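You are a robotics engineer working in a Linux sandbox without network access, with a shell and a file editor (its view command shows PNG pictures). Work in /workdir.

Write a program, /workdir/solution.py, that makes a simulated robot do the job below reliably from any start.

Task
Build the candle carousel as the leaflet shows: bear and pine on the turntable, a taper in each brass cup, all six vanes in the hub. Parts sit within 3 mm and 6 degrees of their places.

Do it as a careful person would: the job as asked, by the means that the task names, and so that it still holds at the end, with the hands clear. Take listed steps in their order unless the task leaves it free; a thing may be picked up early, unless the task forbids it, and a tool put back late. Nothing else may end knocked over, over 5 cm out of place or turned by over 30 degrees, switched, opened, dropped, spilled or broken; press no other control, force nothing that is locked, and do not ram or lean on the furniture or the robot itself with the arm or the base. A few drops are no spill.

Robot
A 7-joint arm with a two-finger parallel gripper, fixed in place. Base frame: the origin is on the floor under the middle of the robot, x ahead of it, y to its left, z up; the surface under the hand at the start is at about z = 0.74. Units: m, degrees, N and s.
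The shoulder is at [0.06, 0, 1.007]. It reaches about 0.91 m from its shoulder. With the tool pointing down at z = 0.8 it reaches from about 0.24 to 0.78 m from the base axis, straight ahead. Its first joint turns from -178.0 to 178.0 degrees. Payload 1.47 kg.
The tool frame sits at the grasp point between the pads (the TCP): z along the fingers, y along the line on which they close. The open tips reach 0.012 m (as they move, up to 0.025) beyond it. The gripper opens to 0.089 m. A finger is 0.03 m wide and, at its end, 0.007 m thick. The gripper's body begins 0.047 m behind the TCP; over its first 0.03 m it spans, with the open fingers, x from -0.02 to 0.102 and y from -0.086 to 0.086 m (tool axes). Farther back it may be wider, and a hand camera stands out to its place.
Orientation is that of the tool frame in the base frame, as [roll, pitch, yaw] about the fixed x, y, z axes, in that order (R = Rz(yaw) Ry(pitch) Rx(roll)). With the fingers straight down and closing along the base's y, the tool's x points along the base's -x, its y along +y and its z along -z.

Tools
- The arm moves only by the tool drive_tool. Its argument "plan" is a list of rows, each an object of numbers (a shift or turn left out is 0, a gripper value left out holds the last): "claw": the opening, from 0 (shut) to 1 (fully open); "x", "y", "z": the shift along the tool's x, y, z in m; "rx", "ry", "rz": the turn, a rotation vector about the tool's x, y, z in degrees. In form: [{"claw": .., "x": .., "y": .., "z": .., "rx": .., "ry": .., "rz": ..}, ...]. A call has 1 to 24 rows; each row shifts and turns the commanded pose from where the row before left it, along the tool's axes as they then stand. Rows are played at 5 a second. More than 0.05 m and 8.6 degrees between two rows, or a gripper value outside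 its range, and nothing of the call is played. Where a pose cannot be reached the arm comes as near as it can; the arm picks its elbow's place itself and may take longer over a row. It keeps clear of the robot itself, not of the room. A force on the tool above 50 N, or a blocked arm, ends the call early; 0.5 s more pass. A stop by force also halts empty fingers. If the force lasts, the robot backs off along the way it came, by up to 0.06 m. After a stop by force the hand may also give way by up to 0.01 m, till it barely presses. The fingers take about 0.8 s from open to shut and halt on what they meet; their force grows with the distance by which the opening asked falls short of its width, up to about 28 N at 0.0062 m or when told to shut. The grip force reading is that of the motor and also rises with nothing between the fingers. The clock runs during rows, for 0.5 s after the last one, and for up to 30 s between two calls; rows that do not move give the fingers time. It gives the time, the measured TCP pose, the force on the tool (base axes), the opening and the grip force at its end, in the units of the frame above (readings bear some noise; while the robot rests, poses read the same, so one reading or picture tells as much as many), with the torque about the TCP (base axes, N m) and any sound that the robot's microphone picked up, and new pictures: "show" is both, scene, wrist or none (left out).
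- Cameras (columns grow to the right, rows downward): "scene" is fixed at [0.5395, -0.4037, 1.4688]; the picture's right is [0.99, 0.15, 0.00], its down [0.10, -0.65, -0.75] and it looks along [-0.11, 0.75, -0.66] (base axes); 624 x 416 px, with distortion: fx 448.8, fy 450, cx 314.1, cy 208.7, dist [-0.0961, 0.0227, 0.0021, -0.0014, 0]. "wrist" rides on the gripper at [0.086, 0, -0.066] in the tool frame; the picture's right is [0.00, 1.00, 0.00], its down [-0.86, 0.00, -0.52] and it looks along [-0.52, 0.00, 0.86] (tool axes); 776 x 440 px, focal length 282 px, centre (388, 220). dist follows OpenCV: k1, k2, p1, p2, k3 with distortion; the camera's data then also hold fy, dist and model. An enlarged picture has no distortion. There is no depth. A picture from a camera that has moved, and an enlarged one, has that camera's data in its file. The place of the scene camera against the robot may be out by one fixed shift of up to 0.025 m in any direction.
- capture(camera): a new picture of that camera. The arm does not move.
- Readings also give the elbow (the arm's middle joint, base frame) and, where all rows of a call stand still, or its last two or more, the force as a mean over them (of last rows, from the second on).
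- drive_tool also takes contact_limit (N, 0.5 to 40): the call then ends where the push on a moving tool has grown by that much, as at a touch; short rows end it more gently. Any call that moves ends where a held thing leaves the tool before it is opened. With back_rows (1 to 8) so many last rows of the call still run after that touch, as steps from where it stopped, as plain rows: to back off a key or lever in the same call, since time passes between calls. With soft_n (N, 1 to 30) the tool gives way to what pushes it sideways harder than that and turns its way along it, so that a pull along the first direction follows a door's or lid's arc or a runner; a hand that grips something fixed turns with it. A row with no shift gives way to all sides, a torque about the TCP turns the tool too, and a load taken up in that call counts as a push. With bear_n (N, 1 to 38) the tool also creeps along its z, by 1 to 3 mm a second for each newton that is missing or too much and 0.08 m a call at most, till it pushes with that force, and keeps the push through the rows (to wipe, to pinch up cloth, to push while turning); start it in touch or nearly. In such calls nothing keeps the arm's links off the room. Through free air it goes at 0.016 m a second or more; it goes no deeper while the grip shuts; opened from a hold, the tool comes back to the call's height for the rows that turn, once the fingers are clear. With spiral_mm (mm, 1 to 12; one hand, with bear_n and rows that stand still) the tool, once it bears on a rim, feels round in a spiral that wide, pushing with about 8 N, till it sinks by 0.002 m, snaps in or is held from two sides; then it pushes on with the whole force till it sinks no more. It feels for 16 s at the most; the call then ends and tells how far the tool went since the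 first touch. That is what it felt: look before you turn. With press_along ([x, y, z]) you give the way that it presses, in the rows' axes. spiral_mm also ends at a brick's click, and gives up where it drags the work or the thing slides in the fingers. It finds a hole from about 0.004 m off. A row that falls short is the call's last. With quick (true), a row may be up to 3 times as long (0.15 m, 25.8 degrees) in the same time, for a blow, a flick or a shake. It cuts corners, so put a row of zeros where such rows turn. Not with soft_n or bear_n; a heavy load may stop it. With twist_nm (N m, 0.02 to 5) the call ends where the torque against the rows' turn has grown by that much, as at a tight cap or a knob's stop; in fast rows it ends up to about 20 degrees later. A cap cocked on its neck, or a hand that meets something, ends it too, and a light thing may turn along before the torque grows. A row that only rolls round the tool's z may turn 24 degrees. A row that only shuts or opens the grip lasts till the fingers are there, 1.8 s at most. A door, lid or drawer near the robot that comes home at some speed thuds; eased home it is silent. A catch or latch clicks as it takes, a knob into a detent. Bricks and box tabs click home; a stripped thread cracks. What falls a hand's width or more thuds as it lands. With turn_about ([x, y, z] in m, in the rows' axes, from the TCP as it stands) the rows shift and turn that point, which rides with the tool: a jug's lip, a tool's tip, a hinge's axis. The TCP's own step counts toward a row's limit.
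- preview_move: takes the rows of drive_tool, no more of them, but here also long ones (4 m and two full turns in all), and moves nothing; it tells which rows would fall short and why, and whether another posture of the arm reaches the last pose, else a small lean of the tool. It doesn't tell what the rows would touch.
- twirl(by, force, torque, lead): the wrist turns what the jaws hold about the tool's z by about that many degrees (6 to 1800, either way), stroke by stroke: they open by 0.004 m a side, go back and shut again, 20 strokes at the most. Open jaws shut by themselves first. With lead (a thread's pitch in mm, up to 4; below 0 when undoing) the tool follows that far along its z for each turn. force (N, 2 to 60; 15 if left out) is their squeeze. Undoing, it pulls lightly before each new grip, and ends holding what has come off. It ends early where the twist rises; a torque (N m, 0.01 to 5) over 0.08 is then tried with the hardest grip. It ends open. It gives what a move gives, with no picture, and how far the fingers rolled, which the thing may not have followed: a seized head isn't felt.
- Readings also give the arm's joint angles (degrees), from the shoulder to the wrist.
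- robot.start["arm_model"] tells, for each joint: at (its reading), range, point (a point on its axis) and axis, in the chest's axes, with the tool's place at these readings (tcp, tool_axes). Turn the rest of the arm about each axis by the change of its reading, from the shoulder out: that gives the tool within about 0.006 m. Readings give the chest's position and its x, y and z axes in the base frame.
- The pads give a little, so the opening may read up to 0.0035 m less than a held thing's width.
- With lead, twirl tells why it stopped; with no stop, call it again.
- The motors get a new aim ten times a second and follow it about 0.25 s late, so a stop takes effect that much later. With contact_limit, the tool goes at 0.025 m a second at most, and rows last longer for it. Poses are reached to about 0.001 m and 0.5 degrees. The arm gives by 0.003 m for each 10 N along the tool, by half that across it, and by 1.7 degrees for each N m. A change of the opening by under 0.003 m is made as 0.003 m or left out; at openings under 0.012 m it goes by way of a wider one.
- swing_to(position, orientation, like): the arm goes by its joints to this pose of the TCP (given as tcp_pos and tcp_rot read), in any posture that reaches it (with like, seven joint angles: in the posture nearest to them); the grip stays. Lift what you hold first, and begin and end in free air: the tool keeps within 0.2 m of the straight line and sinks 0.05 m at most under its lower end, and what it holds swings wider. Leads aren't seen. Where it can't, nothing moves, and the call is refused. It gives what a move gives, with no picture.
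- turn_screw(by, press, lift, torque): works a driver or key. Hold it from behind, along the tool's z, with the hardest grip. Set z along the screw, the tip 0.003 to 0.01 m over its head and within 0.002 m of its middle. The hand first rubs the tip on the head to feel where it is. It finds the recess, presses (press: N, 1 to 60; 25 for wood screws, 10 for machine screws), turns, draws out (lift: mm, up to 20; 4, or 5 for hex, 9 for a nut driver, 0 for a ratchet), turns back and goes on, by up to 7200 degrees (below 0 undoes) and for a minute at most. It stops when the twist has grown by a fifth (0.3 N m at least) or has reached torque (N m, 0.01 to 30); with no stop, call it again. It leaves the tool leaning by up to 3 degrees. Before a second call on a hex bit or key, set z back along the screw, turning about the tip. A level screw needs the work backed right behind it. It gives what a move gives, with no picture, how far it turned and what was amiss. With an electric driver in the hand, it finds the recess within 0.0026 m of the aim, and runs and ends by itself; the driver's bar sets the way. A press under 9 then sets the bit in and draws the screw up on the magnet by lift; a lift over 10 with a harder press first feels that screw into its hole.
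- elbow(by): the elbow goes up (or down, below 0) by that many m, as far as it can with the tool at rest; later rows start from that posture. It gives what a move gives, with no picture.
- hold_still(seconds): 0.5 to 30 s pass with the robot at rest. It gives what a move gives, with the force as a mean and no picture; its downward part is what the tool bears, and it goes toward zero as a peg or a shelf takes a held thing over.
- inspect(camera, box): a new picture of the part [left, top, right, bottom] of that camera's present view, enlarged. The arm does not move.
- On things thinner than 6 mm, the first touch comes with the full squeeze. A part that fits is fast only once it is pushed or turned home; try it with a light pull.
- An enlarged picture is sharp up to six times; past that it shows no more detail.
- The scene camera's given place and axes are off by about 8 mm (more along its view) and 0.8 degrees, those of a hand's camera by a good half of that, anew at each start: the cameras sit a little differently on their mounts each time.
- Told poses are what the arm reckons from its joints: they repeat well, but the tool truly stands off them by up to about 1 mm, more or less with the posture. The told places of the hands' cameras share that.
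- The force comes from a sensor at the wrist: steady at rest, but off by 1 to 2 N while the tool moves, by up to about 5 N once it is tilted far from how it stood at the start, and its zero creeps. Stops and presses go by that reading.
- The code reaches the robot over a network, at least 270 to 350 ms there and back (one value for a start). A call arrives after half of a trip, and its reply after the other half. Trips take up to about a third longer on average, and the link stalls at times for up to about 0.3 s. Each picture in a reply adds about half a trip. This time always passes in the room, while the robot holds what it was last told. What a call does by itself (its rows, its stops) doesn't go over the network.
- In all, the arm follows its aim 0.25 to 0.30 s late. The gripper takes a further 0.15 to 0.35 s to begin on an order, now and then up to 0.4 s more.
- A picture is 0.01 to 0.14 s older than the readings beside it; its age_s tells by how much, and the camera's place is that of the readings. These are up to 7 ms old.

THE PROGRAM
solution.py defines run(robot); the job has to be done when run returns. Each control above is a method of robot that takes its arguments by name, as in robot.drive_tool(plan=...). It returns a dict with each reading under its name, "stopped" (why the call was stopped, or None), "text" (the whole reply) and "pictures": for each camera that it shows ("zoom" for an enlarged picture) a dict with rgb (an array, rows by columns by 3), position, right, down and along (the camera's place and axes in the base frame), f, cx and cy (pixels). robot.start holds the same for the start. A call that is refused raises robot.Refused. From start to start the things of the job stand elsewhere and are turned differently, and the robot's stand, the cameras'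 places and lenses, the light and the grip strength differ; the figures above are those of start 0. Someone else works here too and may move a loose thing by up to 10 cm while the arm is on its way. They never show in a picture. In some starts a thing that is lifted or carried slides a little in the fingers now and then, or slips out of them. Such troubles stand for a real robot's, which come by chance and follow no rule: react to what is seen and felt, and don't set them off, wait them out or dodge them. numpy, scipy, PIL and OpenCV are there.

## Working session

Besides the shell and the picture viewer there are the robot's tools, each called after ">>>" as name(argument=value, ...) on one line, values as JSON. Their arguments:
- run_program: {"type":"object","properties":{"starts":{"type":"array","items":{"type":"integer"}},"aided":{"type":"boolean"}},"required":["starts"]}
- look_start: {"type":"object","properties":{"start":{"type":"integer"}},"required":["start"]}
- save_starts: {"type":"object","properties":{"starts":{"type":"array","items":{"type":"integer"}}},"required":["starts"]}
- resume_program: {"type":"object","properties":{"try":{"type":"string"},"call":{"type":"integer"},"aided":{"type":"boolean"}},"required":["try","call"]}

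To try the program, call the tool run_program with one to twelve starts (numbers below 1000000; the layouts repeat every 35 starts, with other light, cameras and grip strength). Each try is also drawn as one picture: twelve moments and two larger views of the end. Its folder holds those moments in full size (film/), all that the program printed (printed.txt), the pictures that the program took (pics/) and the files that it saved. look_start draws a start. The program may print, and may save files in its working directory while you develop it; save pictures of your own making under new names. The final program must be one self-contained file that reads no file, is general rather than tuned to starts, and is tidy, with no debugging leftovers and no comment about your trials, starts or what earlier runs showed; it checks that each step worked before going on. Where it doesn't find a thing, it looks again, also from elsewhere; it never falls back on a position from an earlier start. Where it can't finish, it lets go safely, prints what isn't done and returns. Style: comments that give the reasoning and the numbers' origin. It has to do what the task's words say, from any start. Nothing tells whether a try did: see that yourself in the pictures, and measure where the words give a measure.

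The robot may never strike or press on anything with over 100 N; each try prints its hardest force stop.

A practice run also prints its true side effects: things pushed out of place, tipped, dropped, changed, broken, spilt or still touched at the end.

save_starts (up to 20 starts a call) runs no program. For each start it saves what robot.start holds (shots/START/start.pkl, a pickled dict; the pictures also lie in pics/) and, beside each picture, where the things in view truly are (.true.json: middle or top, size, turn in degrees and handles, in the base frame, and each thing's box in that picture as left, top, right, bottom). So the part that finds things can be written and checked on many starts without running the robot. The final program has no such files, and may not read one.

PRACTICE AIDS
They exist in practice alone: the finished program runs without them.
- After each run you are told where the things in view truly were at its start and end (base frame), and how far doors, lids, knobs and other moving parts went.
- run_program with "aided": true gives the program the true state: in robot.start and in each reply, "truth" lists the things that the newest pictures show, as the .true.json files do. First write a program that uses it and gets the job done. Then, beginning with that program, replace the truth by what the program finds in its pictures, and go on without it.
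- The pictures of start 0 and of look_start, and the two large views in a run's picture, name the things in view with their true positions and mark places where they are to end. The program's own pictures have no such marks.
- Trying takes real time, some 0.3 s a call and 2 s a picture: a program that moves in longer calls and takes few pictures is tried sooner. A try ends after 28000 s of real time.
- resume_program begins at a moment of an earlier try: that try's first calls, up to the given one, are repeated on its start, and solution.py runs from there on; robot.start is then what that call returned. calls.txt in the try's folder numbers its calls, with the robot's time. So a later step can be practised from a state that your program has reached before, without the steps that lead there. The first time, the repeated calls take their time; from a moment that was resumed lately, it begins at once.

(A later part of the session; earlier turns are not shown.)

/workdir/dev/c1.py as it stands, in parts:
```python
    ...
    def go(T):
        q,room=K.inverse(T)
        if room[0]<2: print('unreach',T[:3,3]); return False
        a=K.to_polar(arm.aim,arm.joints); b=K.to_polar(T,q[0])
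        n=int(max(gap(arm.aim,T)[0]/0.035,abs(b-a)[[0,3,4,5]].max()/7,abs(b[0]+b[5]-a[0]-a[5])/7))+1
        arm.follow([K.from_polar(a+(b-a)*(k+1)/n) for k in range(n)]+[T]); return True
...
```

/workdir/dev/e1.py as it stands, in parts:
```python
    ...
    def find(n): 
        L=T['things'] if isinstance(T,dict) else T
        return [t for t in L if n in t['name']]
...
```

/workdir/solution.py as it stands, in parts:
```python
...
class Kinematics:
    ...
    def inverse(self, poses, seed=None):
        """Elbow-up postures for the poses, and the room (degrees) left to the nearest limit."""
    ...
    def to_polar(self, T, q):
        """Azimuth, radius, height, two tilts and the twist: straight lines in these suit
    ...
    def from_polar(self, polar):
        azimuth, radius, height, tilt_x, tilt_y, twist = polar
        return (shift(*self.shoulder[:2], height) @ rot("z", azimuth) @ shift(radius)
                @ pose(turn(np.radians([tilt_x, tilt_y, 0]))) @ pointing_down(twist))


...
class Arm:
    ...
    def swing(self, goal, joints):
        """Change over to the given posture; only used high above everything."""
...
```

>>> run_program(starts=[0,2,4,5,7,9,12,16,22,28,30,33], aided=true)

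```text
start 0: the program crashed; ended at 31 s after 18 calls; force stops 0; side effects: none; picture: runs/010_start0/film.png
truly, at the start (base frame, m): carousel base middle [0.341, 0.336, 0.779], turned -38.0 degrees; carousel turntable middle [-0.003, 0.664, 0.815], turned 71.0 degrees; fretwork bear middle [0.301, 0.696, 0.762], turned -132.0 degrees; fretwork pine middle [0.142, 0.605, 0.774], turned 31.0 degrees; beeswax taper middle [0.675, 0.023, 0.788], turned -30.0 degrees; beeswax taper middle [0.702, 0.071, 0.788], turned -30.0 degrees; beeswax taper middle [0.73, 0.119, 0.788], turned -30.0 degrees; vane hub middle [0.561, 0.213, 0.749], turned 51.0 degrees; carousel vane middle [0.05, 0.469, 0.747], turned -83.0 degrees; carousel vane middle [0.229, 0.596, 0.747], turned 32.0 degrees; carousel vane middle [0.188, 0.49, 0.763], turned 136.0 degrees; carousel vane middle [0.424, 0.055, 0.763], turned -40.0 degrees; carousel vane middle [0.466, 0.105, 0.763], turned -40.0 degrees; carousel vane middle [0.508, 0.155, 0.763], turned -40.0 degrees; vane holder middle [0.17, 0.416, 0.752], turned 136.0 degrees
truly, at the end (base frame, m): carousel base middle [0.341, 0.336, 0.779], turned -38.0 degrees; carousel turntable middle [-0.003, 0.664, 0.815], turned 71.0 degrees; fretwork bear middle [0.301, 0.696, 0.762], turned -132.0 degrees; fretwork pine middle [0.142, 0.605, 0.774], turned 31.0 degrees; beeswax taper middle [0.675, 0.023, 0.788], turned -30.0 degrees; beeswax taper middle [0.702, 0.071, 0.788], turned -30.0 degrees; beeswax taper middle [0.73, 0.119, 0.788], turned -30.0 degrees; vane hub middle [0.561, 0.213, 0.749], turned 51.0 degrees; carousel vane middle [0.05, 0.469, 0.747], turned -83.0 degrees; carousel vane middle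 [0.229, 0.596, 0.747], turned 32.0 degrees; carousel vane middle [0.188, 0.49, 0.763], turned 136.0 degrees; carousel vane middle [0.424, 0.055, 0.763], turned -40.0 degrees; carousel vane middle [0.466, 0.105, 0.763], turned -40.0 degrees; carousel vane middle [0.508, 0.155, 0.763], turned -40.0 degrees; vane holder middle [0.17, 0.416, 0.752], turned 136.0 degrees; carousel leaflet middle [0.627, 0.488, 0.873], turned -29.0 degrees
Traceback (most recent call last):
  File "solution.py", line 618, in run
    else: go(T)
          ~~^^^
  File "solution.py", line 602, in go
    arm.follow([K.from_polar(a+(b-a)*(k+1)/n) for k in range(n)]+[T]); return True
    ~~~~~~~~~~^^^^^^^^^^^^^^^^^^^^^^^^^^^^^^^^^^^^^^^^^^^^^^^^^^^^^^^
  File "solution.py", line 562, in follow
    raise Setback(f"the arm fell short ({stopped or 'out of reach'})")
<run_path>.Setback: the arm fell short (out of reach)

start 2: the program crashed; ended at 33 s after 18 calls; force stops 0; side effects: none; picture: runs/010_start2/film.png
truly, at the start (base frame, m): carousel base middle [0.349, 0.347, 0.779], turned 136.0 degrees; carousel turntable middle [-0.055, 0.593, 0.815], turned 108.0 degrees; fretwork bear middle [0.066, 0.647, 0.762], turned 85.0 degrees; fretwork pine middle [0.155, 0.727, 0.774], turned 68.0 degrees; beeswax taper middle [0.546, -0.02, 0.788], turned -47.0 degrees; beeswax taper middle [0.586, 0.018, 0.788], turned -47.0 degrees; beeswax taper middle [0.626, 0.055, 0.788], turned -47.0 degrees; vane hub middle [0.77, 0.023, 0.749], turned -143.0 degrees; carousel vane middle [0.095, 0.426, 0.763], turned 137.0 degrees; carousel vane middle [0.204, 0.628, 0.747], turned 107.0 degrees; carousel vane middle [0.184, 0.521, 0.763], turned 137.0 degrees; carousel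 vane middle [0.557, 0.1, 0.747], turned 39.0 degrees; carousel vane middle [0.446, 0.122, 0.749], turned 38.0 degrees; carousel vane middle [0.544, 0.28, 0.747], turned 82.0 degrees; vane holder middle [0.168, 0.446, 0.752], turned 137.0 degrees
truly, at the end (base frame, m): carousel base middle [0.349, 0.347, 0.779], turned 136.0 degrees; carousel turntable middle [-0.055, 0.593, 0.815], turned 108.0 degrees; fretwork bear middle [0.066, 0.647, 0.762], turned 85.0 degrees; fretwork pine middle [0.155, 0.727, 0.774], turned 68.0 degrees; beeswax taper middle [0.546, -0.02, 0.788], turned -47.0 degrees; beeswax taper middle [0.586, 0.018, 0.788], turned -47.0 degrees; beeswax taper middle [0.626, 0.055, 0.788], turned -47.0 degrees; vane hub middle [0.77, 0.023, 0.749], turned -143.0 degrees; carousel vane middle [0.095, 0.426, 0.763], turned 137.0 degrees; carousel vane middle [0.204, 0.628, 0.747], turned 107.0 degrees; carousel vane middle [0.184, 0.521, 0.763], turned 137.0 degrees; carousel vane middle [0.557, 0.1, 0.747], turned 39.0 degrees; carousel vane middle [0.446, 0.122, 0.749], turned 38.0 degrees; carousel vane middle [0.544, 0.28, 0.747], turned 82.0 degrees; carousel leaflet middle [0.582, 0.584, 0.873], turned -60.0 degrees; vane holder middle [0.168, 0.446, 0.752], turned 137.0 degrees
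Traceback (most recent call last):
  File "solution.py", line 618, in run
    else: go(T)
          ~~^^^
  File "solution.py", line 602, in go
    arm.follow([K.from_polar(a+(b-a)*(k+1)/n) for k in range(n)]+[T]); return True
    ~~~~~~~~~~^^^^^^^^^^^^^^^^^^^^^^^^^^^^^^^^^^^^^^^^^^^^^^^^^^^^^^^
  File "solution.py", line 562, in follow
    raise Setback(f"the arm fell short ({stopped or 'out of reach'})")
<run_path>.Setback: the arm fell short (out of reach)

start 4: the program crashed; ended at 2 s after 2 calls; force stops 0; side effects: none; picture: runs/010_start4/film.png
truly, at the start (base frame, m): carousel base middle [0.407, 0.01, 0.779], turned -87.0 degrees; carousel turntable middle [0.29, 0.511, 0.815], turned 8.0 degrees; fretwork bear middle [0.546, 0.462, 0.762], turned -18.0 degrees; fretwork pine middle [0.426, 0.423, 0.774], turned 102.0 degrees; beeswax taper middle [0.309, -0.461, 0.788], turned -80.0 degrees; beeswax taper middle [0.363, -0.452, 0.788], turned -80.0 degrees; beeswax taper middle [0.417, -0.442, 0.788], turned -80.0 degrees; vane hub middle [0.414, -0.354, 0.749], turned -3.0 degrees; carousel vane middle [0.465, 0.268, 0.751], turned -121.0 degrees; carousel vane middle [0.326, 0.218, 0.756], turned -160.0 degrees; carousel vane middle [0.587, 0.368, 0.747], turned 5.0 degrees; carousel vane middle [0.317, -0.284, 0.747], turned -81.0 degrees; carousel vane middle [0.592, -0.159, 0.747], turned -90.0 degrees; carousel vane middle [0.46, -0.237, 0.751], turned 114.0 degrees; vane holder middle [0.388, -0.177, 0.752], turned -97.0 degrees; candle block middle [0.363, -0.452, 0.751], turned 10.0 degrees
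truly, at the end (base frame, m): carousel base middle [0.407, 0.01, 0.779], turned -87.0 degrees; carousel turntable middle [0.29, 0.511, 0.815], turned 8.0 degrees; fretwork bear middle [0.546, 0.462, 0.762], turned -18.0 degrees; fretwork pine middle [0.426, 0.423, 0.774], turned 102.0 degrees; beeswax taper middle [0.309, -0.461, 0.788], turned -80.0 degrees; beeswax taper middle [0.363, -0.452, 0.788], turned -80.0 degrees; beeswax taper middle [0.417, -0.442, 0.788], turned -80.0 degrees; vane hub middle [0.414, -0.354, 0.749], turned -3.0 degrees; carousel vane middle [0.465, 0.268, 0.751], turned -121.0 degrees; carousel vane middle [0.326, 0.218, 0.756], turned -160.0 degrees; carousel vane middle [0.587, 0.368, 0.747], turned 5.0 degrees; carousel vane middle [0.317, -0.284, 0.747], turned -81.0 degrees; carousel vane middle [0.592, -0.159, 0.747], turned -90.0 degrees; carousel vane middle [0.46, -0.237, 0.751], turned 114.0 degrees; vane holder middle [0.388, -0.177, 0.752], turned -97.0 degrees; candle block middle [0.363, -0.452, 0.751], turned 10.0 degrees
Traceback (most recent call last):
  File "solution.py", line 581, in swing
    self.note(self.robot.swing_to(position=goal[:3, 3].tolist(), orientation=angles.tolist(),
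              ~~~~~~~~~~~~~~~~~~~^^^^^^^^^^^^^^^^^^^^^^^^^^^^^^^^^^^^^^^^^^^^^^^^^^^^^^^^^^^^
Refused: it found no way there; nothing moved

During handling of the above exception, another exception occurred:

Traceback (most recent call last):
  File "solution.py", line 617, in run
    if i==0: arm.swing(T,K.inverse(T)[0][0])
             ~~~~~~~~~^^^^^^^^^^^^^^^^^^^^^^
  File "solution.py", line 584, in swing
    raise Setback(f"no swing: {refusal}")
<run_path>.Setback: no swing: it found no way there; nothing moved

start 5: the program crashed; ended at 34 s after 18 calls; force stops 0; side effects: none; picture: runs/010_start5/film.png
truly, at the start (base frame, m): carousel base middle [0.513, 0.307, 0.779], turned -46.0 degrees; carousel turntable middle [0.127, 0.559, 0.815], turned -40.0 degrees; fretwork bear middle [0.287, 0.623, 0.762], turned -38.0 degrees; fretwork pine middle [0.277, 0.538, 0.774], turned 92.0 degrees; beeswax taper middle [0.742, -0.063, 0.788], turned -45.0 degrees; beeswax taper middle [0.781, -0.024, 0.788], turned -45.0 degrees; beeswax taper middle [0.82, 0.014, 0.788], turned -45.0 degrees; vane hub middle [0.923, -0.015, 0.749], turned -125.0 degrees; carousel vane middle [0.248, 0.418, 0.747], turned -154.0 degrees; carousel vane middle [0.479, 0.515, 0.747], turned 45.0 degrees; carousel vane middle [0.421, 0.561, 0.747], turned 49.0 degrees; carousel vane middle [0.638, 0.013, 0.747], turned -62.0 degrees; carousel vane middle [0.628, 0.13, 0.763], turned -43.0 degrees; carousel vane middle [0.765, 0.144, 0.747], turned -32.0 degrees; vane holder middle [0.35, 0.393, 0.752], turned 135.0 degrees
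truly, at the end (base frame, m): carousel base middle [0.513, 0.307, 0.779], turned -46.0 degrees; carousel turntable middle [0.127, 0.559, 0.815], turned -40.0 degrees; fretwork bear middle [0.287, 0.623, 0.762], turned -38.0 degrees; fretwork pine middle [0.277, 0.538, 0.774], turned 92.0 degrees; beeswax taper middle [0.742, -0.063, 0.788], turned -45.0 degrees; beeswax taper middle [0.781, -0.024, 0.788], turned -45.0 degrees; beeswax taper middle [0.82, 0.014, 0.788], turned -45.0 degrees; vane hub middle [0.923, -0.015, 0.749], turned -125.0 degrees; carousel vane middle [0.248, 0.418, 0.747], turned -154.0 degrees; carousel vane middle [0.479, 0.515, 0.747], turned 45.0 degrees; carousel vane middle [0.421, 0.561, 0.747], turned 49.0 degrees; carousel vane middle [0.638, 0.013, 0.747], turned -62.0 degrees; carousel vane middle [0.628, 0.13, 0.763], turned -43.0 degrees; carousel vane middle [0.765, 0.144, 0.747], turned -32.0 degrees; vane holder middle [0.35, 0.393, 0.752], turned 135.0 degrees
Traceback (most recent call last):
  File "solution.py", line 618, in run
    else: go(T)
          ~~^^^
  File "solution.py", line 602, in go
    arm.follow([K.from_polar(a+(b-a)*(k+1)/n) for k in range(n)]+[T]); return True
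    ~~~~~~~~~~^^^^^^^^^^^^^^^^^^^^^^^^^^^^^^^^^^^^^^^^^^^^^^^^^^^^^^^
  File "solution.py", line 562, in follow
    raise Setback(f"the arm fell short ({stopped or 'out of reach'})")
<run_path>.Setback: the arm fell short (out of reach)

start 7: the program crashed; ended at 33 s after 18 calls; force stops 0; side effects: none; picture: runs/010_start7/film.png
truly, at the start (base frame, m): carousel base middle [0.334, 0.207, 0.779], turned 49.0 degrees; carousel turntable middle [0.032, 0.522, 0.815], turned 57.0 degrees; fretwork bear middle [0.329, 0.586, 0.762], turned 105.0 degrees; fretwork pine middle [0.377, 0.525, 0.774], turned -72.0 degrees; beeswax taper middle [0.688, -0.012, 0.788], turned -67.0 degrees; beeswax taper middle [0.738, 0.01, 0.788], turned -67.0 degrees; beeswax taper middle [0.789, 0.031, 0.788], turned -67.0 degrees; vane hub middle [0.602, -0.057, 0.749], turned -27.0 degrees; carousel vane middle [0.13, 0.425, 0.747], turned 20.0 degrees; carousel vane middle [0.206, 0.751, 0.747], turned 72.0 degrees; carousel vane middle [0.289, 0.425, 0.751], turned -161.0 degrees; carousel vane middle [0.468, 0.007, 0.763], turned -49.0 degrees; carousel vane middle [0.702, 0.159, 0.747], turned -7.0 degrees; carousel vane middle [0.617, 0.249, 0.747], turned -94.0 degrees; vane holder middle [0.243, 0.358, 0.752], turned 135.0 degrees
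truly, at the end (base frame, m): carousel base middle [0.334, 0.207, 0.779], turned 49.0 degrees; carousel turntable middle [0.032, 0.522, 0.815], turned 57.0 degrees; fretwork bear middle [0.329, 0.586, 0.762], turned 105.0 degrees; fretwork pine middle [0.377, 0.525, 0.774], turned -72.0 degrees; beeswax taper middle [0.688, -0.012, 0.788], turned -67.0 degrees; beeswax taper middle [0.738, 0.01, 0.788], turned -67.0 degrees; beeswax taper middle [0.789, 0.031, 0.788], turned -67.0 degrees; vane hub middle [0.602, -0.057, 0.749], turned -27.0 degrees; carousel vane middle [0.13, 0.425, 0.747], turned 20.0 degrees; carousel vane middle [0.206, 0.751, 0.747], turned 72.0 degrees; carousel vane middle [0.289, 0.425, 0.751], turned -161.0 degrees; carousel vane middle [0.468, 0.007, 0.763], turned -49.0 degrees; carousel vane middle [0.702, 0.159, 0.747], turned -7.0 degrees; carousel vane middle [0.617, 0.249, 0.747], turned -94.0 degrees; vane holder middle [0.243, 0.358, 0.752], turned 135.0 degrees
Traceback (most recent call last):
  File "solution.py", line 618, in run
    else: go(T)
          ~~^^^
  File "solution.py", line 602, in go
    arm.follow([K.from_polar(a+(b-a)*(k+1)/n) for k in range(n)]+[T]); return True
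    ~~~~~~~~~~^^^^^^^^^^^^^^^^^^^^^^^^^^^^^^^^^^^^^^^^^^^^^^^^^^^^^^^
  File "solution.py", line 562, in follow
    raise Setback(f"the arm fell short ({stopped or 'out of reach'})")
<run_path>.Setback: the arm fell short (out of reach)

start 9: the program crashed; ended at 2 s after 2 calls; force stops 0; side effects: none; picture: runs/010_start9/film.png
truly, at the start (base frame, m): carousel base middle [0.38, 0.37, 0.779], turned -46.0 degrees; carousel turntable middle [0.004, 0.707, 0.815], turned 113.0 degrees; fretwork bear middle [0.16, 0.576, 0.762], turned 173.0 degrees; fretwork pine middle [0.455, 0.526, 0.774], turned 66.0 degrees; beeswax taper middle [0.671, 0.073, 0.788], turned -54.0 degrees; beeswax taper middle [0.716, 0.105, 0.788], turned -54.0 degrees; beeswax taper middle [0.76, 0.138, 0.788], turned -54.0 degrees; vane hub middle [0.541, 0.029, 0.749], turned -54.0 degrees; carousel vane middle [0.264, 0.259, 0.747], turned -53.0 degrees; carousel vane middle [0.225, 0.492, 0.757], turned -121.0 degrees; carousel vane middle [0.131, 0.82, 0.747], turned 123.0 degrees; carousel vane middle [0.442, 0.117, 0.749], turned -8.0 degrees; carousel vane middle [0.524, 0.198, 0.751], turned 167.0 degrees; carousel vane middle [0.59, 0.298, 0.747], turned 124.0 degrees; vane holder middle [0.463, 0.208, 0.752], turned -45.0 degrees
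truly, at the end (base frame, m): carousel base middle [0.38, 0.37, 0.779], turned -46.0 degrees; carousel turntable middle [0.004, 0.707, 0.815], turned 113.0 degrees; fretwork bear middle [0.16, 0.576, 0.762], turned 173.0 degrees; fretwork pine middle [0.455, 0.526, 0.774], turned 66.0 degrees; beeswax taper middle [0.671, 0.073, 0.788], turned -54.0 degrees; beeswax taper middle [0.716, 0.105, 0.788], turned -54.0 degrees; beeswax taper middle [0.76, 0.138, 0.788], turned -54.0 degrees; vane hub middle [0.541, 0.029, 0.749], turned -54.0 degrees; carousel vane middle [0.264, 0.259, 0.747], turned -53.0 degrees; carousel vane middle [0.225, 0.492, 0.757], turned -121.0 degrees; carousel vane middle [0.131, 0.82, 0.747], turned 123.0 degrees; carousel vane middle [0.442, 0.117, 0.749], turned -8.0 degrees; carousel vane middle [0.524, 0.198, 0.751], turned 167.0 degrees; carousel vane middle [0.59, 0.298, 0.747], turned 124.0 degrees; vane holder middle [0.463, 0.208, 0.752], turned -45.0 degrees
Traceback (most recent call last):
  File "solution.py", line 581, in swing
    self.note(self.robot.swing_to(position=goal[:3, 3].tolist(), orientation=angles.tolist(),
              ~~~~~~~~~~~~~~~~~~~^^^^^^^^^^^^^^^^^^^^^^^^^^^^^^^^^^^^^^^^^^^^^^^^^^^^^^^^^^^^
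Refused: it found no way there; nothing moved

During handling of the above exception, another exception occurred:

Traceback (most recent call last):
  File "solution.py", line 617, in run
    if i==0: arm.swing(T,K.inverse(T)[0][0])
             ~~~~~~~~~^^^^^^^^^^^^^^^^^^^^^^
  File "solution.py", line 584, in swing
    raise Setback(f"no swing: {refusal}")
<run_path>.Setback: no swing: it found no way there; nothing moved

start 12: the program crashed; ended at 2 s after 2 calls; force stops 0; side effects: none; picture: runs/010_start12/film.png
truly, at the start (base frame, m): carousel base middle [0.486, 0.338, 0.779], turned 135.0 degrees; carousel turntable middle [0.107, 0.535, 0.815], turned 130.0 degrees; fretwork bear middle [0.127, 0.684, 0.762], turned 166.0 degrees; fretwork pine middle [0.263, 0.673, 0.774], turned -74.0 degrees; beeswax taper middle [0.678, -0.109, 0.788], turned -40.0 degrees; beeswax taper middle [0.713, -0.067, 0.788], turned -40.0 degrees; beeswax taper middle [0.748, -0.024, 0.788], turned -40.0 degrees; vane hub middle [0.601, -0.025, 0.749], turned -42.0 degrees; carousel vane middle [0.259, 0.408, 0.763], turned 135.0 degrees; carousel vane middle [0.305, 0.454, 0.763], turned 135.0 degrees; carousel vane middle [0.313, 0.587, 0.747], turned -30.0 degrees; carousel vane middle [0.425, 0.098, 0.754], turned 90.0 degrees; carousel vane middle [0.642, 0.223, 0.747], turned 103.0 degrees; carousel vane middle [0.656, 0.061, 0.747], turned -35.0 degrees; vane holder middle [0.534, 0.138, 0.752], turned -45.0 degrees; candle block middle [0.713, -0.067, 0.751], turned 50.0 degrees
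truly, at the end (base frame, m): carousel base middle [0.486, 0.338, 0.779], turned 135.0 degrees; carousel turntable middle [0.107, 0.535, 0.815], turned 130.0 degrees; fretwork bear middle [0.127, 0.684, 0.762], turned 166.0 degrees; fretwork pine middle [0.263, 0.673, 0.774], turned -74.0 degrees; beeswax taper middle [0.678, -0.109, 0.788], turned -40.0 degrees; beeswax taper middle [0.713, -0.067, 0.788], turned -40.0 degrees; beeswax taper middle [0.748, -0.024, 0.788], turned -40.0 degrees; vane hub middle [0.601, -0.025, 0.749], turned -42.0 degrees; carousel vane middle [0.259, 0.408, 0.763], turned 135.0 degrees; carousel vane middle [0.305, 0.454, 0.763], turned 135.0 degrees; carousel vane middle [0.313, 0.587, 0.747], turned -30.0 degrees; carousel vane middle [0.425, 0.098, 0.754], turned 90.0 degrees; carousel vane middle [0.642, 0.223, 0.747], turned 103.0 degrees; carousel vane middle [0.656, 0.061, 0.747], turned -35.0 degrees; vane holder middle [0.534, 0.138, 0.752], turned -45.0 degrees; candle block middle [0.713, -0.067, 0.751], turned 50.0 degrees
Traceback (most recent call last):
  File "solution.py", line 581, in swing
    self.note(self.robot.swing_to(position=goal[:3, 3].tolist(), orientation=angles.tolist(),
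              ~~~~~~~~~~~~~~~~~~~^^^^^^^^^^^^^^^^^^^^^^^^^^^^^^^^^^^^^^^^^^^^^^^^^^^^^^^^^^^^
Refused: it found no way there; nothing moved

During handling of the above exception, another exception occurred:

Traceback (most recent call last):
  File "solution.py", line 617, in run
    if i==0: arm.swing(T,K.inverse(T)[0][0])
             ~~~~~~~~~^^^^^^^^^^^^^^^^^^^^^^
  File "solution.py", line 584, in swing
    raise Setback(f"no swing: {refusal}")
<run_path>.Setback: no swing: it found no way there; nothing moved

start 16: the program crashed; ended at 2 s after 2 calls; force stops 0; side effects: none; picture: runs/010_start16/film.png
truly, at the start (base frame, m): carousel base middle [0.472, 0.315, 0.779], turned -46.0 degrees; carousel turntable middle [0.291, 0.775, 0.815], turned 96.0 degrees; fretwork bear middle [0.221, 0.61, 0.762], turned 27.0 degrees; fretwork pine middle [0.463, 0.534, 0.774], turned 107.0 degrees; beeswax taper middle [0.726, 0.052, 0.788], turned -42.0 degrees; beeswax taper middle [0.764, 0.092, 0.788], turned -42.0 degrees; beeswax taper middle [0.801, 0.133, 0.788], turned -42.0 degrees; vane hub middle [0.766, 0.324, 0.749], turned 116.0 degrees; carousel vane middle [0.231, 0.427, 0.763], turned 130.0 degrees; carousel vane middle [0.281, 0.469, 0.763], turned 130.0 degrees; carousel vane middle [0.331, 0.51, 0.763], turned 130.0 degrees; carousel vane middle [0.535, 0.088, 0.749], turned 7.0 degrees; carousel vane middle [0.713, 0.248, 0.747], turned -69.0 degrees; carousel vane middle [0.64, 0.154, 0.749], turned -147.0 degrees; vane holder middle [0.58, 0.167, 0.752], turned -47.0 degrees
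truly, at the end (base frame, m): carousel base middle [0.472, 0.315, 0.779], turned -46.0 degrees; carousel turntable middle [0.291, 0.775, 0.815], turned 96.0 degrees; fretwork bear middle [0.221, 0.61, 0.762], turned 27.0 degrees; fretwork pine middle [0.463, 0.534, 0.774], turned 107.0 degrees; beeswax taper middle [0.726, 0.052, 0.788], turned -42.0 degrees; beeswax taper middle [0.764, 0.092, 0.788], turned -42.0 degrees; beeswax taper middle [0.801, 0.133, 0.788], turned -42.0 degrees; vane hub middle [0.766, 0.324, 0.749], turned 116.0 degrees; carousel vane middle [0.231, 0.427, 0.763], turned 130.0 degrees; carousel vane middle [0.281, 0.469, 0.763], turned 130.0 degrees; carousel vane middle [0.331, 0.51, 0.763], turned 130.0 degrees; carousel vane middle [0.535, 0.088, 0.749], turned 7.0 degrees; carousel vane middle [0.713, 0.248, 0.747], turned -69.0 degrees; carousel vane middle [0.64, 0.154, 0.749], turned -147.0 degrees; vane holder middle [0.58, 0.167, 0.752], turned -47.0 degrees
Traceback (most recent call last):
  File "solution.py", line 581, in swing
    self.note(self.robot.swing_to(position=goal[:3, 3].tolist(), orientation=angles.tolist(),
              ~~~~~~~~~~~~~~~~~~~^^^^^^^^^^^^^^^^^^^^^^^^^^^^^^^^^^^^^^^^^^^^^^^^^^^^^^^^^^^^
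Refused: it found no way there; nothing moved

During handling of the above exception, another exception occurred:

Traceback (most recent call last):
  File "solution.py", line 617, in run
    if i==0: arm.swing(T,K.inverse(T)[0][0])
             ~~~~~~~~~^^^^^^^^^^^^^^^^^^^^^^
  File "solution.py", line 584, in swing
    raise Setback(f"no swing: {refusal}")
<run_path>.Setback: no swing: it found no way there; nothing moved

start 22: the program crashed; ended at 2 s after 2 calls; force stops 0; side effects: none; picture: runs/010_start22/film.png
truly, at the start (base frame, m): carousel base middle [0.412, 0.257, 0.779], turned -46.0 degrees; carousel turntable middle [0.189, 0.583, 0.815], turned -39.0 degrees; fretwork bear middle [0.283, 0.683, 0.762], turned 166.0 degrees; fretwork pine middle [0.394, 0.625, 0.774], turned -12.0 degrees; beeswax taper middle [0.754, -0.059, 0.788], turned -14.0 degrees; beeswax taper middle [0.768, -0.006, 0.788], turned -14.0 degrees; beeswax taper middle [0.782, 0.047, 0.788], turned -14.0 degrees; vane hub middle [0.622, 0.016, 0.749], turned 141.0 degrees; carousel vane middle [0.228, 0.361, 0.752], turned 38.0 degrees; carousel vane middle [0.316, 0.465, 0.748], turned -17.0 degrees; carousel vane middle [0.496, 0.459, 0.747], turned -54.0 degrees; carousel vane middle [0.516, 0.064, 0.763], turned -45.0 degrees; carousel vane middle [0.562, 0.11, 0.763], turned -45.0 degrees; carousel vane middle [0.695, 0.232, 0.747], turned 17.0 degrees; vane holder middle [0.534, 0.138, 0.752], turned -45.0 degrees; candle block middle [0.768, -0.006, 0.751], turned 76.0 degrees
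truly, at the end (base frame, m): carousel base middle [0.412, 0.257, 0.779], turned -46.0 degrees; carousel turntable middle [0.189, 0.583, 0.815], turned -39.0 degrees; fretwork bear middle [0.283, 0.683, 0.762], turned 166.0 degrees; fretwork pine middle [0.394, 0.625, 0.774], turned -12.0 degrees; beeswax taper middle [0.754, -0.059, 0.788], turned -14.0 degrees; beeswax taper middle [0.768, -0.006, 0.788], turned -14.0 degrees; beeswax taper middle [0.782, 0.047, 0.788], turned -14.0 degrees; vane hub middle [0.622, 0.016, 0.749], turned 141.0 degrees; carousel vane middle [0.228, 0.361, 0.752], turned 38.0 degrees; carousel vane middle [0.316, 0.465, 0.748], turned -17.0 degrees; carousel vane middle [0.496, 0.459, 0.747], turned -54.0 degrees; carousel vane middle [0.516, 0.064, 0.763], turned -45.0 degrees; carousel vane middle [0.562, 0.11, 0.763], turned -45.0 degrees; carousel vane middle [0.695, 0.232, 0.747], turned 17.0 degrees; vane holder middle [0.534, 0.138, 0.752], turned -45.0 degrees
Traceback (most recent call last):
  File "solution.py", line 581, in swing
    self.note(self.robot.swing_to(position=goal[:3, 3].tolist(), orientation=angles.tolist(),
              ~~~~~~~~~~~~~~~~~~~^^^^^^^^^^^^^^^^^^^^^^^^^^^^^^^^^^^^^^^^^^^^^^^^^^^^^^^^^^^^
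Refused: it found no way there; nothing moved

During handling of the above exception, another exception occurred:

Traceback (most recent call last):
  File "solution.py", line 617, in run
    if i==0: arm.swing(T,K.inverse(T)[0][0])
             ~~~~~~~~~^^^^^^^^^^^^^^^^^^^^^^
  File "solution.py", line 584, in swing
    raise Setback(f"no swing: {refusal}")
<run_path>.Setback: no swing: it found no way there; nothing moved

start 28: the program crashed; ended at 2 s after 2 calls; force stops 0; side effects: none; picture: runs/010_start28/film.png
truly, at the start (base frame, m): carousel base middle [0.309, 0.305, 0.779], turned -49.0 degrees; carousel turntable middle [0.009, 0.604, 0.815], turned -138.0 degrees; fretwork bear middle [0.279, 0.701, 0.762], turned 56.0 degrees; fretwork pine middle [0.173, 0.748, 0.774], turned -20.0 degrees; beeswax taper middle [0.531, -0.047, 0.788], turned -50.0 degrees; beeswax taper middle [0.573, -0.011, 0.788], turned -50.0 degrees; beeswax taper middle [0.615, 0.024, 0.788], turned -50.0 degrees; vane hub middle [0.737, 0.153, 0.749], turned -55.0 degrees; carousel vane middle [0.096, 0.415, 0.749], turned 38.0 degrees; carousel vane middle [0.222, 0.604, 0.747], turned -1.0 degrees; carousel vane middle [0.191, 0.502, 0.763], turned 135.0 degrees; carousel vane middle [0.446, 0.045, 0.747], turned 88.0 degrees; carousel vane middle [0.619, 0.162, 0.747], turned -116.0 degrees; carousel vane middle [0.348, 0.519, 0.747], turned 127.0 degrees; vane holder middle [0.428, 0.173, 0.752], turned -45.0 degrees; candle block middle [0.573, -0.011, 0.751], turned 40.0 degrees
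truly, at the end (base frame, m): carousel base middle [0.309, 0.305, 0.779], turned -49.0 degrees; carousel turntable middle [0.009, 0.604, 0.815], turned -138.0 degrees; fretwork bear middle [0.279, 0.701, 0.762], turned 56.0 degrees; fretwork pine middle [0.173, 0.748, 0.774], turned -20.0 degrees; beeswax taper middle [0.531, -0.047, 0.788], turned -50.0 degrees; beeswax taper middle [0.573, -0.011, 0.788], turned -50.0 degrees; beeswax taper middle [0.615, 0.024, 0.788], turned -50.0 degrees; vane hub middle [0.737, 0.153, 0.749], turned -55.0 degrees; carousel vane middle [0.096, 0.415, 0.749], turned 38.0 degrees; carousel vane middle [0.222, 0.604, 0.747], turned -1.0 degrees; carousel vane middle [0.191, 0.502, 0.763], turned 135.0 degrees; carousel vane middle [0.446, 0.045, 0.747], turned 88.0 degrees; carousel vane middle [0.619, 0.162, 0.747], turned -116.0 degrees; carousel vane middle [0.348, 0.519, 0.747], turned 127.0 degrees; vane holder middle [0.428, 0.173, 0.752], turned -45.0 degrees; candle block middle [0.573, -0.011, 0.751], turned 40.0 degrees
Traceback (most recent call last):
  File "solution.py", line 581, in swing
    self.note(self.robot.swing_to(position=goal[:3, 3].tolist(), orientation=angles.tolist(),
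              ~~~~~~~~~~~~~~~~~~~^^^^^^^^^^^^^^^^^^^^^^^^^^^^^^^^^^^^^^^^^^^^^^^^^^^^^^^^^^^^
Refused: it found no way there; nothing moved

During handling of the above exception, another exception occurred:

Traceback (most recent call last):
  File "solution.py", line 617, in run
    if i==0: arm.swing(T,K.inverse(T)[0][0])
             ~~~~~~~~~^^^^^^^^^^^^^^^^^^^^^^
  File "solution.py", line 584, in swing
    raise Setback(f"no swing: {refusal}")
<run_path>.Setback: no swing: it found no way there; nothing moved

start 30: the program crashed; ended at 33 s after 18 calls; force stops 0; side effects: none; picture: runs/010_start30/film.png
truly, at the start (base frame, m): carousel base middle [0.393, 0.039, 0.779], turned -87.0 degrees; carousel turntable middle [0.339, 0.476, 0.815], turned -114.0 degrees; fretwork bear middle [0.5, 0.563, 0.762], turned 109.0 degrees; fretwork pine middle [0.515, 0.427, 0.774], turned 72.0 degrees; beeswax taper middle [0.404, -0.389, 0.788], turned -89.0 degrees; beeswax taper middle [0.459, -0.388, 0.788], turned -89.0 degrees; beeswax taper middle [0.514, -0.387, 0.788], turned -89.0 degrees; vane hub middle [0.564, -0.303, 0.749], turned 161.0 degrees; carousel vane middle [0.553, 0.235, 0.747], turned -156.0 degrees; carousel vane middle [0.353, 0.273, 0.763], turned 101.0 degrees; carousel vane middle [0.63, 0.339, 0.747], turned 165.0 degrees; carousel vane middle [0.575, -0.17, 0.747], turned -125.0 degrees; carousel vane middle [0.306, -0.22, 0.753], turned 120.0 degrees; carousel vane middle [0.565, -0.028, 0.747], turned 87.0 degrees; vane holder middle [0.36, 0.234, 0.752], turned 101.0 degrees; carousel leaflet middle [0.767, 0.022, 0.873], turned -98.0 degrees
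truly, at the end (base frame, m): carousel base middle [0.393, 0.039, 0.779], turned -87.0 degrees; carousel turntable middle [0.339, 0.476, 0.815], turned -114.0 degrees; fretwork bear middle [0.5, 0.563, 0.762], turned 109.0 degrees; fretwork pine middle [0.515, 0.427, 0.774], turned 72.0 degrees; beeswax taper middle [0.404, -0.389, 0.788], turned -89.0 degrees; beeswax taper middle [0.459, -0.388, 0.788], turned -89.0 degrees; beeswax taper middle [0.514, -0.387, 0.788], turned -89.0 degrees; vane hub middle [0.564, -0.303, 0.749], turned 161.0 degrees; carousel vane middle [0.553, 0.235, 0.747], turned -156.0 degrees; carousel vane middle [0.353, 0.273, 0.763], turned 101.0 degrees; carousel vane middle [0.63, 0.339, 0.747], turned 165.0 degrees; carousel vane middle [0.575, -0.17, 0.747], turned -125.0 degrees; carousel vane middle [0.306, -0.22, 0.753], turned 120.0 degrees; carousel vane middle [0.565, -0.028, 0.747], turned 87.0 degrees
Traceback (most recent call last):
  File "solution.py", line 618, in run
    else: go(T)
          ~~^^^
  File "solution.py", line 602, in go
    arm.follow([K.from_polar(a+(b-a)*(k+1)/n) for k in range(n)]+[T]); return True
    ~~~~~~~~~~^^^^^^^^^^^^^^^^^^^^^^^^^^^^^^^^^^^^^^^^^^^^^^^^^^^^^^^
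  File "solution.py", line 562, in follow
    raise Setback(f"the arm fell short ({stopped or 'out of reach'})")
<run_path>.Setback: the arm fell short (out of reach)

start 33: the program crashed; ended at 2 s after 2 calls; force stops 0; side effects: none; picture: runs/010_start33/film.png
truly, at the start (base frame, m): carousel base middle [0.451, 0.228, 0.779], turned 134.0 degrees; carousel turntable middle [0.103, 0.61, 0.815], turned 164.0 degrees; fretwork bear middle [0.237, 0.568, 0.762], turned -29.0 degrees; fretwork pine middle [0.476, 0.435, 0.774], turned -86.0 degrees; beeswax taper middle [0.707, -0.117, 0.788], turned -58.0 degrees; beeswax taper middle [0.754, -0.089, 0.788], turned -58.0 degrees; beeswax taper middle [0.801, -0.06, 0.788], turned -58.0 degrees; vane hub middle [0.691, -0.008, 0.749], turned 130.0 degrees; carousel vane middle [0.13, 0.391, 0.747], turned 93.0 degrees; carousel vane middle [0.324, 0.434, 0.748], turned 41.0 degrees; carousel vane middle [0.395, 0.575, 0.747], turned 153.0 degrees; carousel vane middle [0.553, 0.012, 0.763], turned -42.0 degrees; carousel vane middle [0.72, 0.219, 0.747], turned 120.0 degrees; carousel vane middle [0.767, 0.119, 0.747], turned 52.0 degrees; vane holder middle [0.567, 0.087, 0.752], turned -42.0 degrees; candle block middle [0.754, -0.089, 0.751], turned 32.0 degrees
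truly, at the end (base frame, m): carousel base middle [0.451, 0.228, 0.779], turned 134.0 degrees; carousel turntable middle [0.103, 0.61, 0.815], turned 164.0 degrees; fretwork bear middle [0.237, 0.568, 0.762], turned -29.0 degrees; fretwork pine middle [0.476, 0.435, 0.774], turned -86.0 degrees; beeswax taper middle [0.707, -0.117, 0.788], turned -58.0 degrees; beeswax taper middle [0.754, -0.089, 0.788], turned -58.0 degrees; beeswax taper middle [0.801, -0.06, 0.788], turned -58.0 degrees; vane hub middle [0.691, -0.008, 0.749], turned 130.0 degrees; carousel vane middle [0.324, 0.434, 0.748], turned 41.0 degrees; carousel vane middle [0.395, 0.575, 0.747], turned 153.0 degrees; carousel vane middle [0.553, 0.012, 0.763], turned -42.0 degrees; carousel vane middle [0.72, 0.219, 0.747], turned 120.0 degrees; carousel vane middle [0.767, 0.119, 0.747], turned 52.0 degrees; vane holder middle [0.567, 0.087, 0.752], turned -42.0 degrees; candle block middle [0.754, -0.089, 0.751], turned 32.0 degrees
Traceback (most recent call last):
  File "solution.py", line 581, in swing
    self.note(self.robot.swing_to(position=goal[:3, 3].tolist(), orientation=angles.tolist(),
              ~~~~~~~~~~~~~~~~~~~^^^^^^^^^^^^^^^^^^^^^^^^^^^^^^^^^^^^^^^^^^^^^^^^^^^^^^^^^^^^
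Refused: it found no way there; nothing moved

During handling of the above exception, another exception occurred:

Traceback (most recent call last):
  File "solution.py", line 617, in run
    if i==0: arm.swing(T,K.inverse(T)[0][0])
             ~~~~~~~~~^^^^^^^^^^^^^^^^^^^^^^
  File "solution.py", line 584, in swing
    raise Setback(f"no swing: {refusal}")
<run_path>.Setback: no swing: it found no way there; nothing moved
```

```bash
ls /workdir/runs
```

```text
002_start1
004_start0
005_start0
006_start0
008_start0
009_start0
010_start0
010_start12
010_start16
010_start2
010_start22
010_start28
010_start30
010_start33
010_start4
010_start5
010_start7
010_start9
```

```bash
cd /workdir
cat > dev/spy.py <<'E'

import pickle, traceback
class Spy:
    def __init__(s,robot):
        s.robot=robot; s.start=robot.start; s.Refused=robot.Refused; s.f=open('log.txt','w',buffering=1); s.n=0
    def __getattr__(s,name):
        def call(**kw):
            s.n+=1
            try: r=getattr(s.robot,name)(**kw)
            except s.Refused as e:
                s.f.write(f'   #{s.n} {name} REFUSED {e}\n'); raise
            if 'tcp_pos' in r:
                s.f.write(f"   #{s.n} {name} t{r['clock']} n{len(kw.get('plan',[]))} {r['tcp_pos']} {r['tcp_rot']} w{r['width']} F{r['wrist_force']} q{[round(x) for x in r['joint angles']]} {r['text'][:r['text'].find('clock')][:300]!r}\n")
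            return r
        return call
_run=run
def run(robot):
    spy=Spy(robot)
    try: _run(spy)
    except Exception: spy.f.write(traceback.format_exc()); print('CRASH',traceback.format_exc()[-200:])
E
python - <<'E'
p='/workdir/dev/c1.py'; s=open(p).read()
s=s.replace("""        if i==0: arm.swing(T,K.inverse(T)[0][0])
        else: go(T)
""","""        if i==0:
            H=K.from_polar([az0,0.42,1.1,0,0,np.clip(K.to_polar(arm.aim,arm.joints)[5],-120,120)]); arm.swing(H,K.inverse(H)[0][0])
        robot.f.write(f'want {T[:3,3]} {np.degrees(K.inverse(T)[0][0]).round()}\\n')
        go(T)
""")
open(p,'w').write(s)
E
cat src/*.py dev/c1.py dev/spy.py > solution.py
```

```text
(no output)
```

>>> run_program(starts=[33], aided=true)

```text
start 33: the program ran to its end; ended at 13 s after 6 calls; force stops 0; side effects: none; picture: runs/011_start33/film.png
truly, at the start (base frame, m): carousel base middle [0.451, 0.228, 0.779], turned 134.0 degrees; carousel turntable middle [0.103, 0.61, 0.815], turned 164.0 degrees; fretwork bear middle [0.237, 0.568, 0.762], turned -29.0 degrees; fretwork pine middle [0.476, 0.435, 0.774], turned -86.0 degrees; beeswax taper middle [0.707, -0.117, 0.788], turned -58.0 degrees; beeswax taper middle [0.754, -0.089, 0.788], turned -58.0 degrees; beeswax taper middle [0.801, -0.06, 0.788], turned -58.0 degrees; vane hub middle [0.691, -0.008, 0.749], turned 130.0 degrees; carousel vane middle [0.13, 0.391, 0.747], turned 93.0 degrees; carousel vane middle [0.324, 0.434, 0.748], turned 41.0 degrees; carousel vane middle [0.395, 0.575, 0.747], turned 153.0 degrees; carousel vane middle [0.553, 0.012, 0.763], turned -42.0 degrees; carousel vane middle [0.72, 0.219, 0.747], turned 120.0 degrees; carousel vane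 middle [0.767, 0.119, 0.747], turned 52.0 degrees; vane holder middle [0.567, 0.087, 0.752], turned -42.0 degrees; candle block middle [0.754, -0.089, 0.751], turned 32.0 degrees
truly, at the end (base frame, m): carousel base middle [0.451, 0.228, 0.779], turned 134.0 degrees; carousel turntable middle [0.103, 0.61, 0.815], turned 164.0 degrees; fretwork bear middle [0.237, 0.568, 0.762], turned -29.0 degrees; fretwork pine middle [0.476, 0.435, 0.774], turned -86.0 degrees; beeswax taper middle [0.707, -0.117, 0.788], turned -58.0 degrees; beeswax taper middle [0.754, -0.089, 0.788], turned -58.0 degrees; beeswax taper middle [0.801, -0.06, 0.788], turned -58.0 degrees; vane hub middle [0.691, -0.008, 0.749], turned 130.0 degrees; carousel vane middle [0.13, 0.391, 0.747], turned 93.0 degrees; carousel vane middle [0.324, 0.434, 0.748], turned 41.0 degrees; carousel vane middle [0.395, 0.575, 0.747], turned 153.0 degrees; carousel vane middle [0.553, 0.012, 0.763], turned -42.0 degrees; carousel vane middle [0.72, 0.219, 0.747], turned 120.0 degrees; carousel vane middle [0.767, 0.119, 0.747], turned 52.0 degrees
CRASH ^^^^^^^^^^^^^^^^^^^^^^^^^^^^^^^^
  File "solution.py", line 562, in follow
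    raise Setback(f"the arm fell short ({stopped or 'out of reach'})")
<run_path>.Setback: the arm fell short (out of reach)
```

```bash
cd /workdir; cat runs/011_start33/log.txt | cut -c1-260 | head -40
```

```text
   #1 drive_tool t1.1 n2 [0.5089, -0.0384, 1.1005] [-179.9, 0.0, -179.8] w0.0888 F[0.0, -0.2, 0.0] q[89, -34, -70, 99, -32, 94, -159] ''
   #2 swing_to t4.0 n0 [0.4787, -0.0361, 1.0997] [180.0, -0.1, 115.1] w0.0888 F[0.0, -0.1, 0.1] q[-4, -11, -1, 107, 0, 84, -120] ''
want [ 0.30437439 -0.29123405  1.07854936] [-50. -43.  -0. 147.   0.  45.  -0.]
   #3 drive_tool t9.9 n24 [0.3042, -0.291, 1.0786] [179.9, -31.3, -50.1] w0.0888 F[0.7, 0.0, -0.5] q[-58, -44, 7, 147, 8, 46, -6] ''
   #4 drive_tool t10.9 n1 [0.3042, -0.2911, 1.0787] [179.8, -31.3, -50.0] w0.0888 F[0.4, -0.2, -0.4] q[-58, -44, 7, 147, 8, 46, -6] ''
want [ 4.40179057e-01 -1.24241202e-17  1.07854936e+00] [ -0. -43.  -0. 147.   0.  45.  -0.]
   #6 drive_tool t12.8 n11 [0.3528, -0.2421, 1.0786] [179.7, -31.2, -39.4] w0.0888 F[0.5, -0.2, -0.5] q[-54, -45, 12, 147, 14, 46, -11] ''
Traceback (most recent call last):
  File "solution.py", line 651, in run
    try: _run(spy)
         ~~~~^^^^^
  File "solution.py", line 620, in run
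    go(T)
    ~~^^^
  File "solution.py", line 602, in go
    arm.follow([K.from_polar(a+(b-a)*(k+1)/n) for k in range(n)]+[T]); return True
    ~~~~~~~~~~^^^^^^^^^^^^^^^^^^^^^^^^^^^^^^^^^^^^^^^^^^^^^^^^^^^^^^^
  File "solution.py", line 562, in follow
    raise Setback(f"the arm fell short ({stopped or 'out of reach'})")
<run_path>.Setback: the arm fell short (out of reach)
```

```bash
cd /workdir; cat runs/010_start0/calls.txt | tr '\n' ';'; python - <<'E'
p='/workdir/dev/spy.py'; s=open(p).read()
s=s.replace("""            s.n+=1
""","""            s.n+=1
            if PREVIEW and name=='drive_tool': s.f.write('   PREVIEW '+s.robot.preview_move(plan=kw['plan'])['text'][:600]+'\\n')
""").replace("class Spy","PREVIEW=False\nclass Spy")
s=s.replace("""            return r
""","""            if PREVIEW and name=='drive_tool': s.f.write('   TEXT '+repr(r['text'][-350:])+'\\n')
            return r
""")
open(p,'w').write(s)
E
cat src/*.py dev/c1.py dev/spy.py > solution.py; echo "PREVIEW=True" >> solution.py
```

```text
1 1.5 s drive_tool;2 4.2 s swing_to;3 4.5 s inspect;4 7.7 s drive_tool;5 8.0 s inspect;6 11.2 s drive_tool;7 11.6 s inspect;8 14.8 s drive_tool;9 15.1 s inspect;10 17.7 s drive_tool;11 18.0 s inspect;12 21.2 s drive_tool;13 21.5 s inspect;14 24.7 s drive_tool;15 24.9 s inspect;16 28.1 s drive_tool;17 28.4 s inspect;18 31.2 s drive_tool;
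```

>>> run_program(starts=[0], aided=true)

```text
start 0: the program ran to its end; ended at 86 s after 66 calls; force stops 0; side effects: none; picture: runs/012_start0/film.png
truly, at the start (base frame, m): carousel base middle [0.341, 0.336, 0.779], turned -38.0 degrees; carousel turntable middle [-0.003, 0.664, 0.815], turned 71.0 degrees; fretwork bear middle [0.301, 0.696, 0.762], turned -132.0 degrees; fretwork pine middle [0.142, 0.605, 0.774], turned 31.0 degrees; beeswax taper middle [0.675, 0.023, 0.788], turned -30.0 degrees; beeswax taper middle [0.702, 0.071, 0.788], turned -30.0 degrees; beeswax taper middle [0.73, 0.119, 0.788], turned -30.0 degrees; vane hub middle [0.561, 0.213, 0.749], turned 51.0 degrees; carousel vane middle [0.05, 0.469, 0.747], turned -83.0 degrees; carousel vane middle [0.229, 0.596, 0.747], turned 32.0 degrees; carousel vane middle [0.188, 0.49, 0.763], turned 136.0 degrees; carousel vane middle [0.424, 0.055, 0.763], turned -40.0 degrees; carousel vane middle [0.466, 0.105, 0.763], turned -40.0 degrees; carousel vane middle [0.508, 0.155, 0.763], turned -40.0 degrees; vane holder middle [0.17, 0.416, 0.752], turned 136.0 degrees
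truly, at the end (base frame, m): carousel base middle [0.341, 0.336, 0.779], turned -38.0 degrees; carousel turntable middle [-0.003, 0.664, 0.815], turned 71.0 degrees; fretwork bear middle [0.301, 0.696, 0.762], turned -132.0 degrees; fretwork pine middle [0.142, 0.605, 0.774], turned 31.0 degrees; beeswax taper middle [0.675, 0.023, 0.788], turned -30.0 degrees; beeswax taper middle [0.702, 0.071, 0.788], turned -30.0 degrees; beeswax taper middle [0.73, 0.119, 0.788], turned -30.0 degrees; vane hub middle [0.561, 0.213, 0.749], turned 51.0 degrees; carousel vane middle [0.05, 0.469, 0.747], turned -83.0 degrees; carousel vane middle [0.229, 0.596, 0.747], turned 32.0 degrees; carousel vane middle [0.188, 0.49, 0.763], turned 136.0 degrees; carousel vane middle [0.424, 0.055, 0.763], turned -40.0 degrees; carousel vane middle [0.466, 0.105, 0.763], turned -40.0 degrees; carousel vane middle [0.508, 0.155, 0.763], turned -40.0 degrees; carousel leaflet middle [0.627, 0.488, 0.873], turned -29.0 degrees; vane holder middle [0.17, 0.416, 0.752], turned 136.0 degrees
21
```

```bash
cd /workdir; grep -v TEXT runs/012_start0/log.txt | cut -c1-600 | head -36; grep TEXT runs/012_start0/log.txt | tail -1
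```

```text
   PREVIEW every row is in reach
   #1 drive_tool t1.8 n4 [0.0348, 0.491, 1.1004] [-180.0, 0.0, 180.0] w0.0888 F[0.1, 0.0, -0.1] q[91, 3, 2, 91, 0, 86, -87] ''
   #2 swing_to t3.2 n0 [0.0379, 0.4188, 1.0995] [179.9, 0.0, 180.0] w0.0888 F[0.3, 0.2, 0.2] q[90, -11, 3, 107, 0, 84, -88] ''
want [-0.0060174   0.37440328  1.07854936] [100. -43.   0. 147.  -0.  45.   0.]
   PREVIEW every row is in reach
   #3 drive_tool t7.1 n14 [-0.0058, 0.3738, 1.0783] [-180.0, -31.0, 99.8] w0.0888 F[0.8, 0.1, 0.2] q[81, -45, 15, 146, 18, 48, -14] ''
want [0.30437439 0.29123405 1.07854936] [ 50. -43.   0. 147.  -0.  45.   0.]
   PREVIEW every row is in reach
   #5 drive_tool t10.9 n11 [0.3046, 0.2919, 1.0782] [-179.9, -30.8, 50.1] w0.0888 F[0.1, 0.4, -0.5] q[47, -43, 2, 147, 3, 46, -2] ''
want [ 4.40179057e-01 -1.24241202e-17  1.07854936e+00] [ -0. -43.  -0. 147.   0.  45.  -0.]
   PREVIEW every row is in reach
   #7 drive_tool t14.8 n11 [0.4408, 0.0005, 1.0784] [-180.0, -31.1, 0.1] w0.0888 F[-0.6, 1.1, -0.6] q[13, -44, -10, 147, -13, 46, 10] ''
want [ 0.30437439 -0.29123405  1.07854936] [-50. -43.  -0. 147.   0.  45.  -0.]
   PREVIEW every row is in reach
   #9 drive_tool t18.6 n11 [0.3057, -0.2904, 1.0774] [-180.0, -30.8, -49.7] w0.0888 F[-0.9, 0.4, -0.6] q[-20, -47, -23, 146, -28, 50, 21] ''
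want [ 0.49853282 -0.43853282  1.07854936] [-45.   5.   0. 105.   0.  39.  -0.]
   PREVIEW every row is in reach
   #11 drive_tool t21.8 n8 [0.4999, -0.4378, 1.0773] [179.9, -30.8, -45.0] w0.0888 F[-1.0, 0.2, -0.5] q[-6, 7, -41, 104, 8, 40, -5] ''
want [ 0.65904697 -0.16051415  1.07854936] [-15.   5.   0. 105.   0.  39.  -0.]
   PREVIEW every row is in reach
   #13 drive_tool t25.6 n11 [0.6604, -0.1583, 1.0772] [180.0, -31.2, -14.8] w0.0888 F[-0.7, 0.7, -0.9] q[9, 6, -25, 105, 4, 39, -3] ''
want [0.65904697 0.16051415 1.07854936] [ 15.   5.  -0. 105.  -0.  39.  -0.]
   PREVIEW every row is in reach
   #15 drive_tool t29.4 n11 [0.6607, 0.163, 1.0776] [-180.0, -31.1, 15.1] w0.0888 F[-0.3, 0.7, -0.8] q[24, 6, -9, 104, 1, 39, -1] ''
want [0.49853282 0.43853282 1.07854936] [ 45.   5.  -0. 105.  -0.  39.   0.]
   PREVIEW every row is in reach
   #17 drive_tool t33.3 n11 [0.4989, 0.4414, 1.0771] [-179.8, -31.3, 45.0] w0.0888 F[0.2, 0.5, -0.5] q[38, 6, 7, 104, -1, 39, 1] ''
want [0.22051415 0.59904697 1.07854936] [ 75.   5.  -0. 105.  -0.  39.   0.]
   PREVIEW every row is in reach
   #19 drive_tool t37.2 n11 [0.221, 0.6016, 1.077] [-179.9, -31.1, 75.2] w0.0888 F[0.6, 0.1, -0.3] q[53, 6, 23, 104, -4, 39, 2] ''
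want [-0.10051415  0.59904697  1.07854936] [105.   5.  -0. 105.  -0.  39.   0.]
   PREVIEW every row is in reach
   #21 drive_tool t41.1 n11 [-0.1006, 0.6009, 1.0768] [179.7, -31.1, 105.3] w0.0888 F[0.6, -0.1, 0.1] q[68, 7, 39, 104, -8, 39, 5] ''
   PREVIEW every row is in reach
   #23 drive_tool t45.9 n16 [0.3172, 0.3086, 1.0372] [180.0, -31.1, 50.3] w0.0888 F[0.3, 0.6, -0.4] q[42, -38, 8, 150, 9, 36, -7] ''
   PREVIEW every row is in reach
   TEXT ".2, 74.5]\nwrist_force: [0.4, 0.3, -0.1]\ntorque: [-0.05, 0.05, 0.05]\nwidth: 0.0888\ngrasp_force: 0.0\njoint angles: [105.2, 23.7, -57.0, 97.0, 42.7, 45.4, -43.0]\nelbow: [0.065, 0.1511, 1.264]\njoints allow a turn about the tool's z of: [230.0, -140.0]\nchest position: [0.0001, -0.0, 1.0067]\nchest axes: [[1.0, 0.0, 0.0], [0.0, 1.0, 0.0], [0.0, 0.0, 1.0]]"
```

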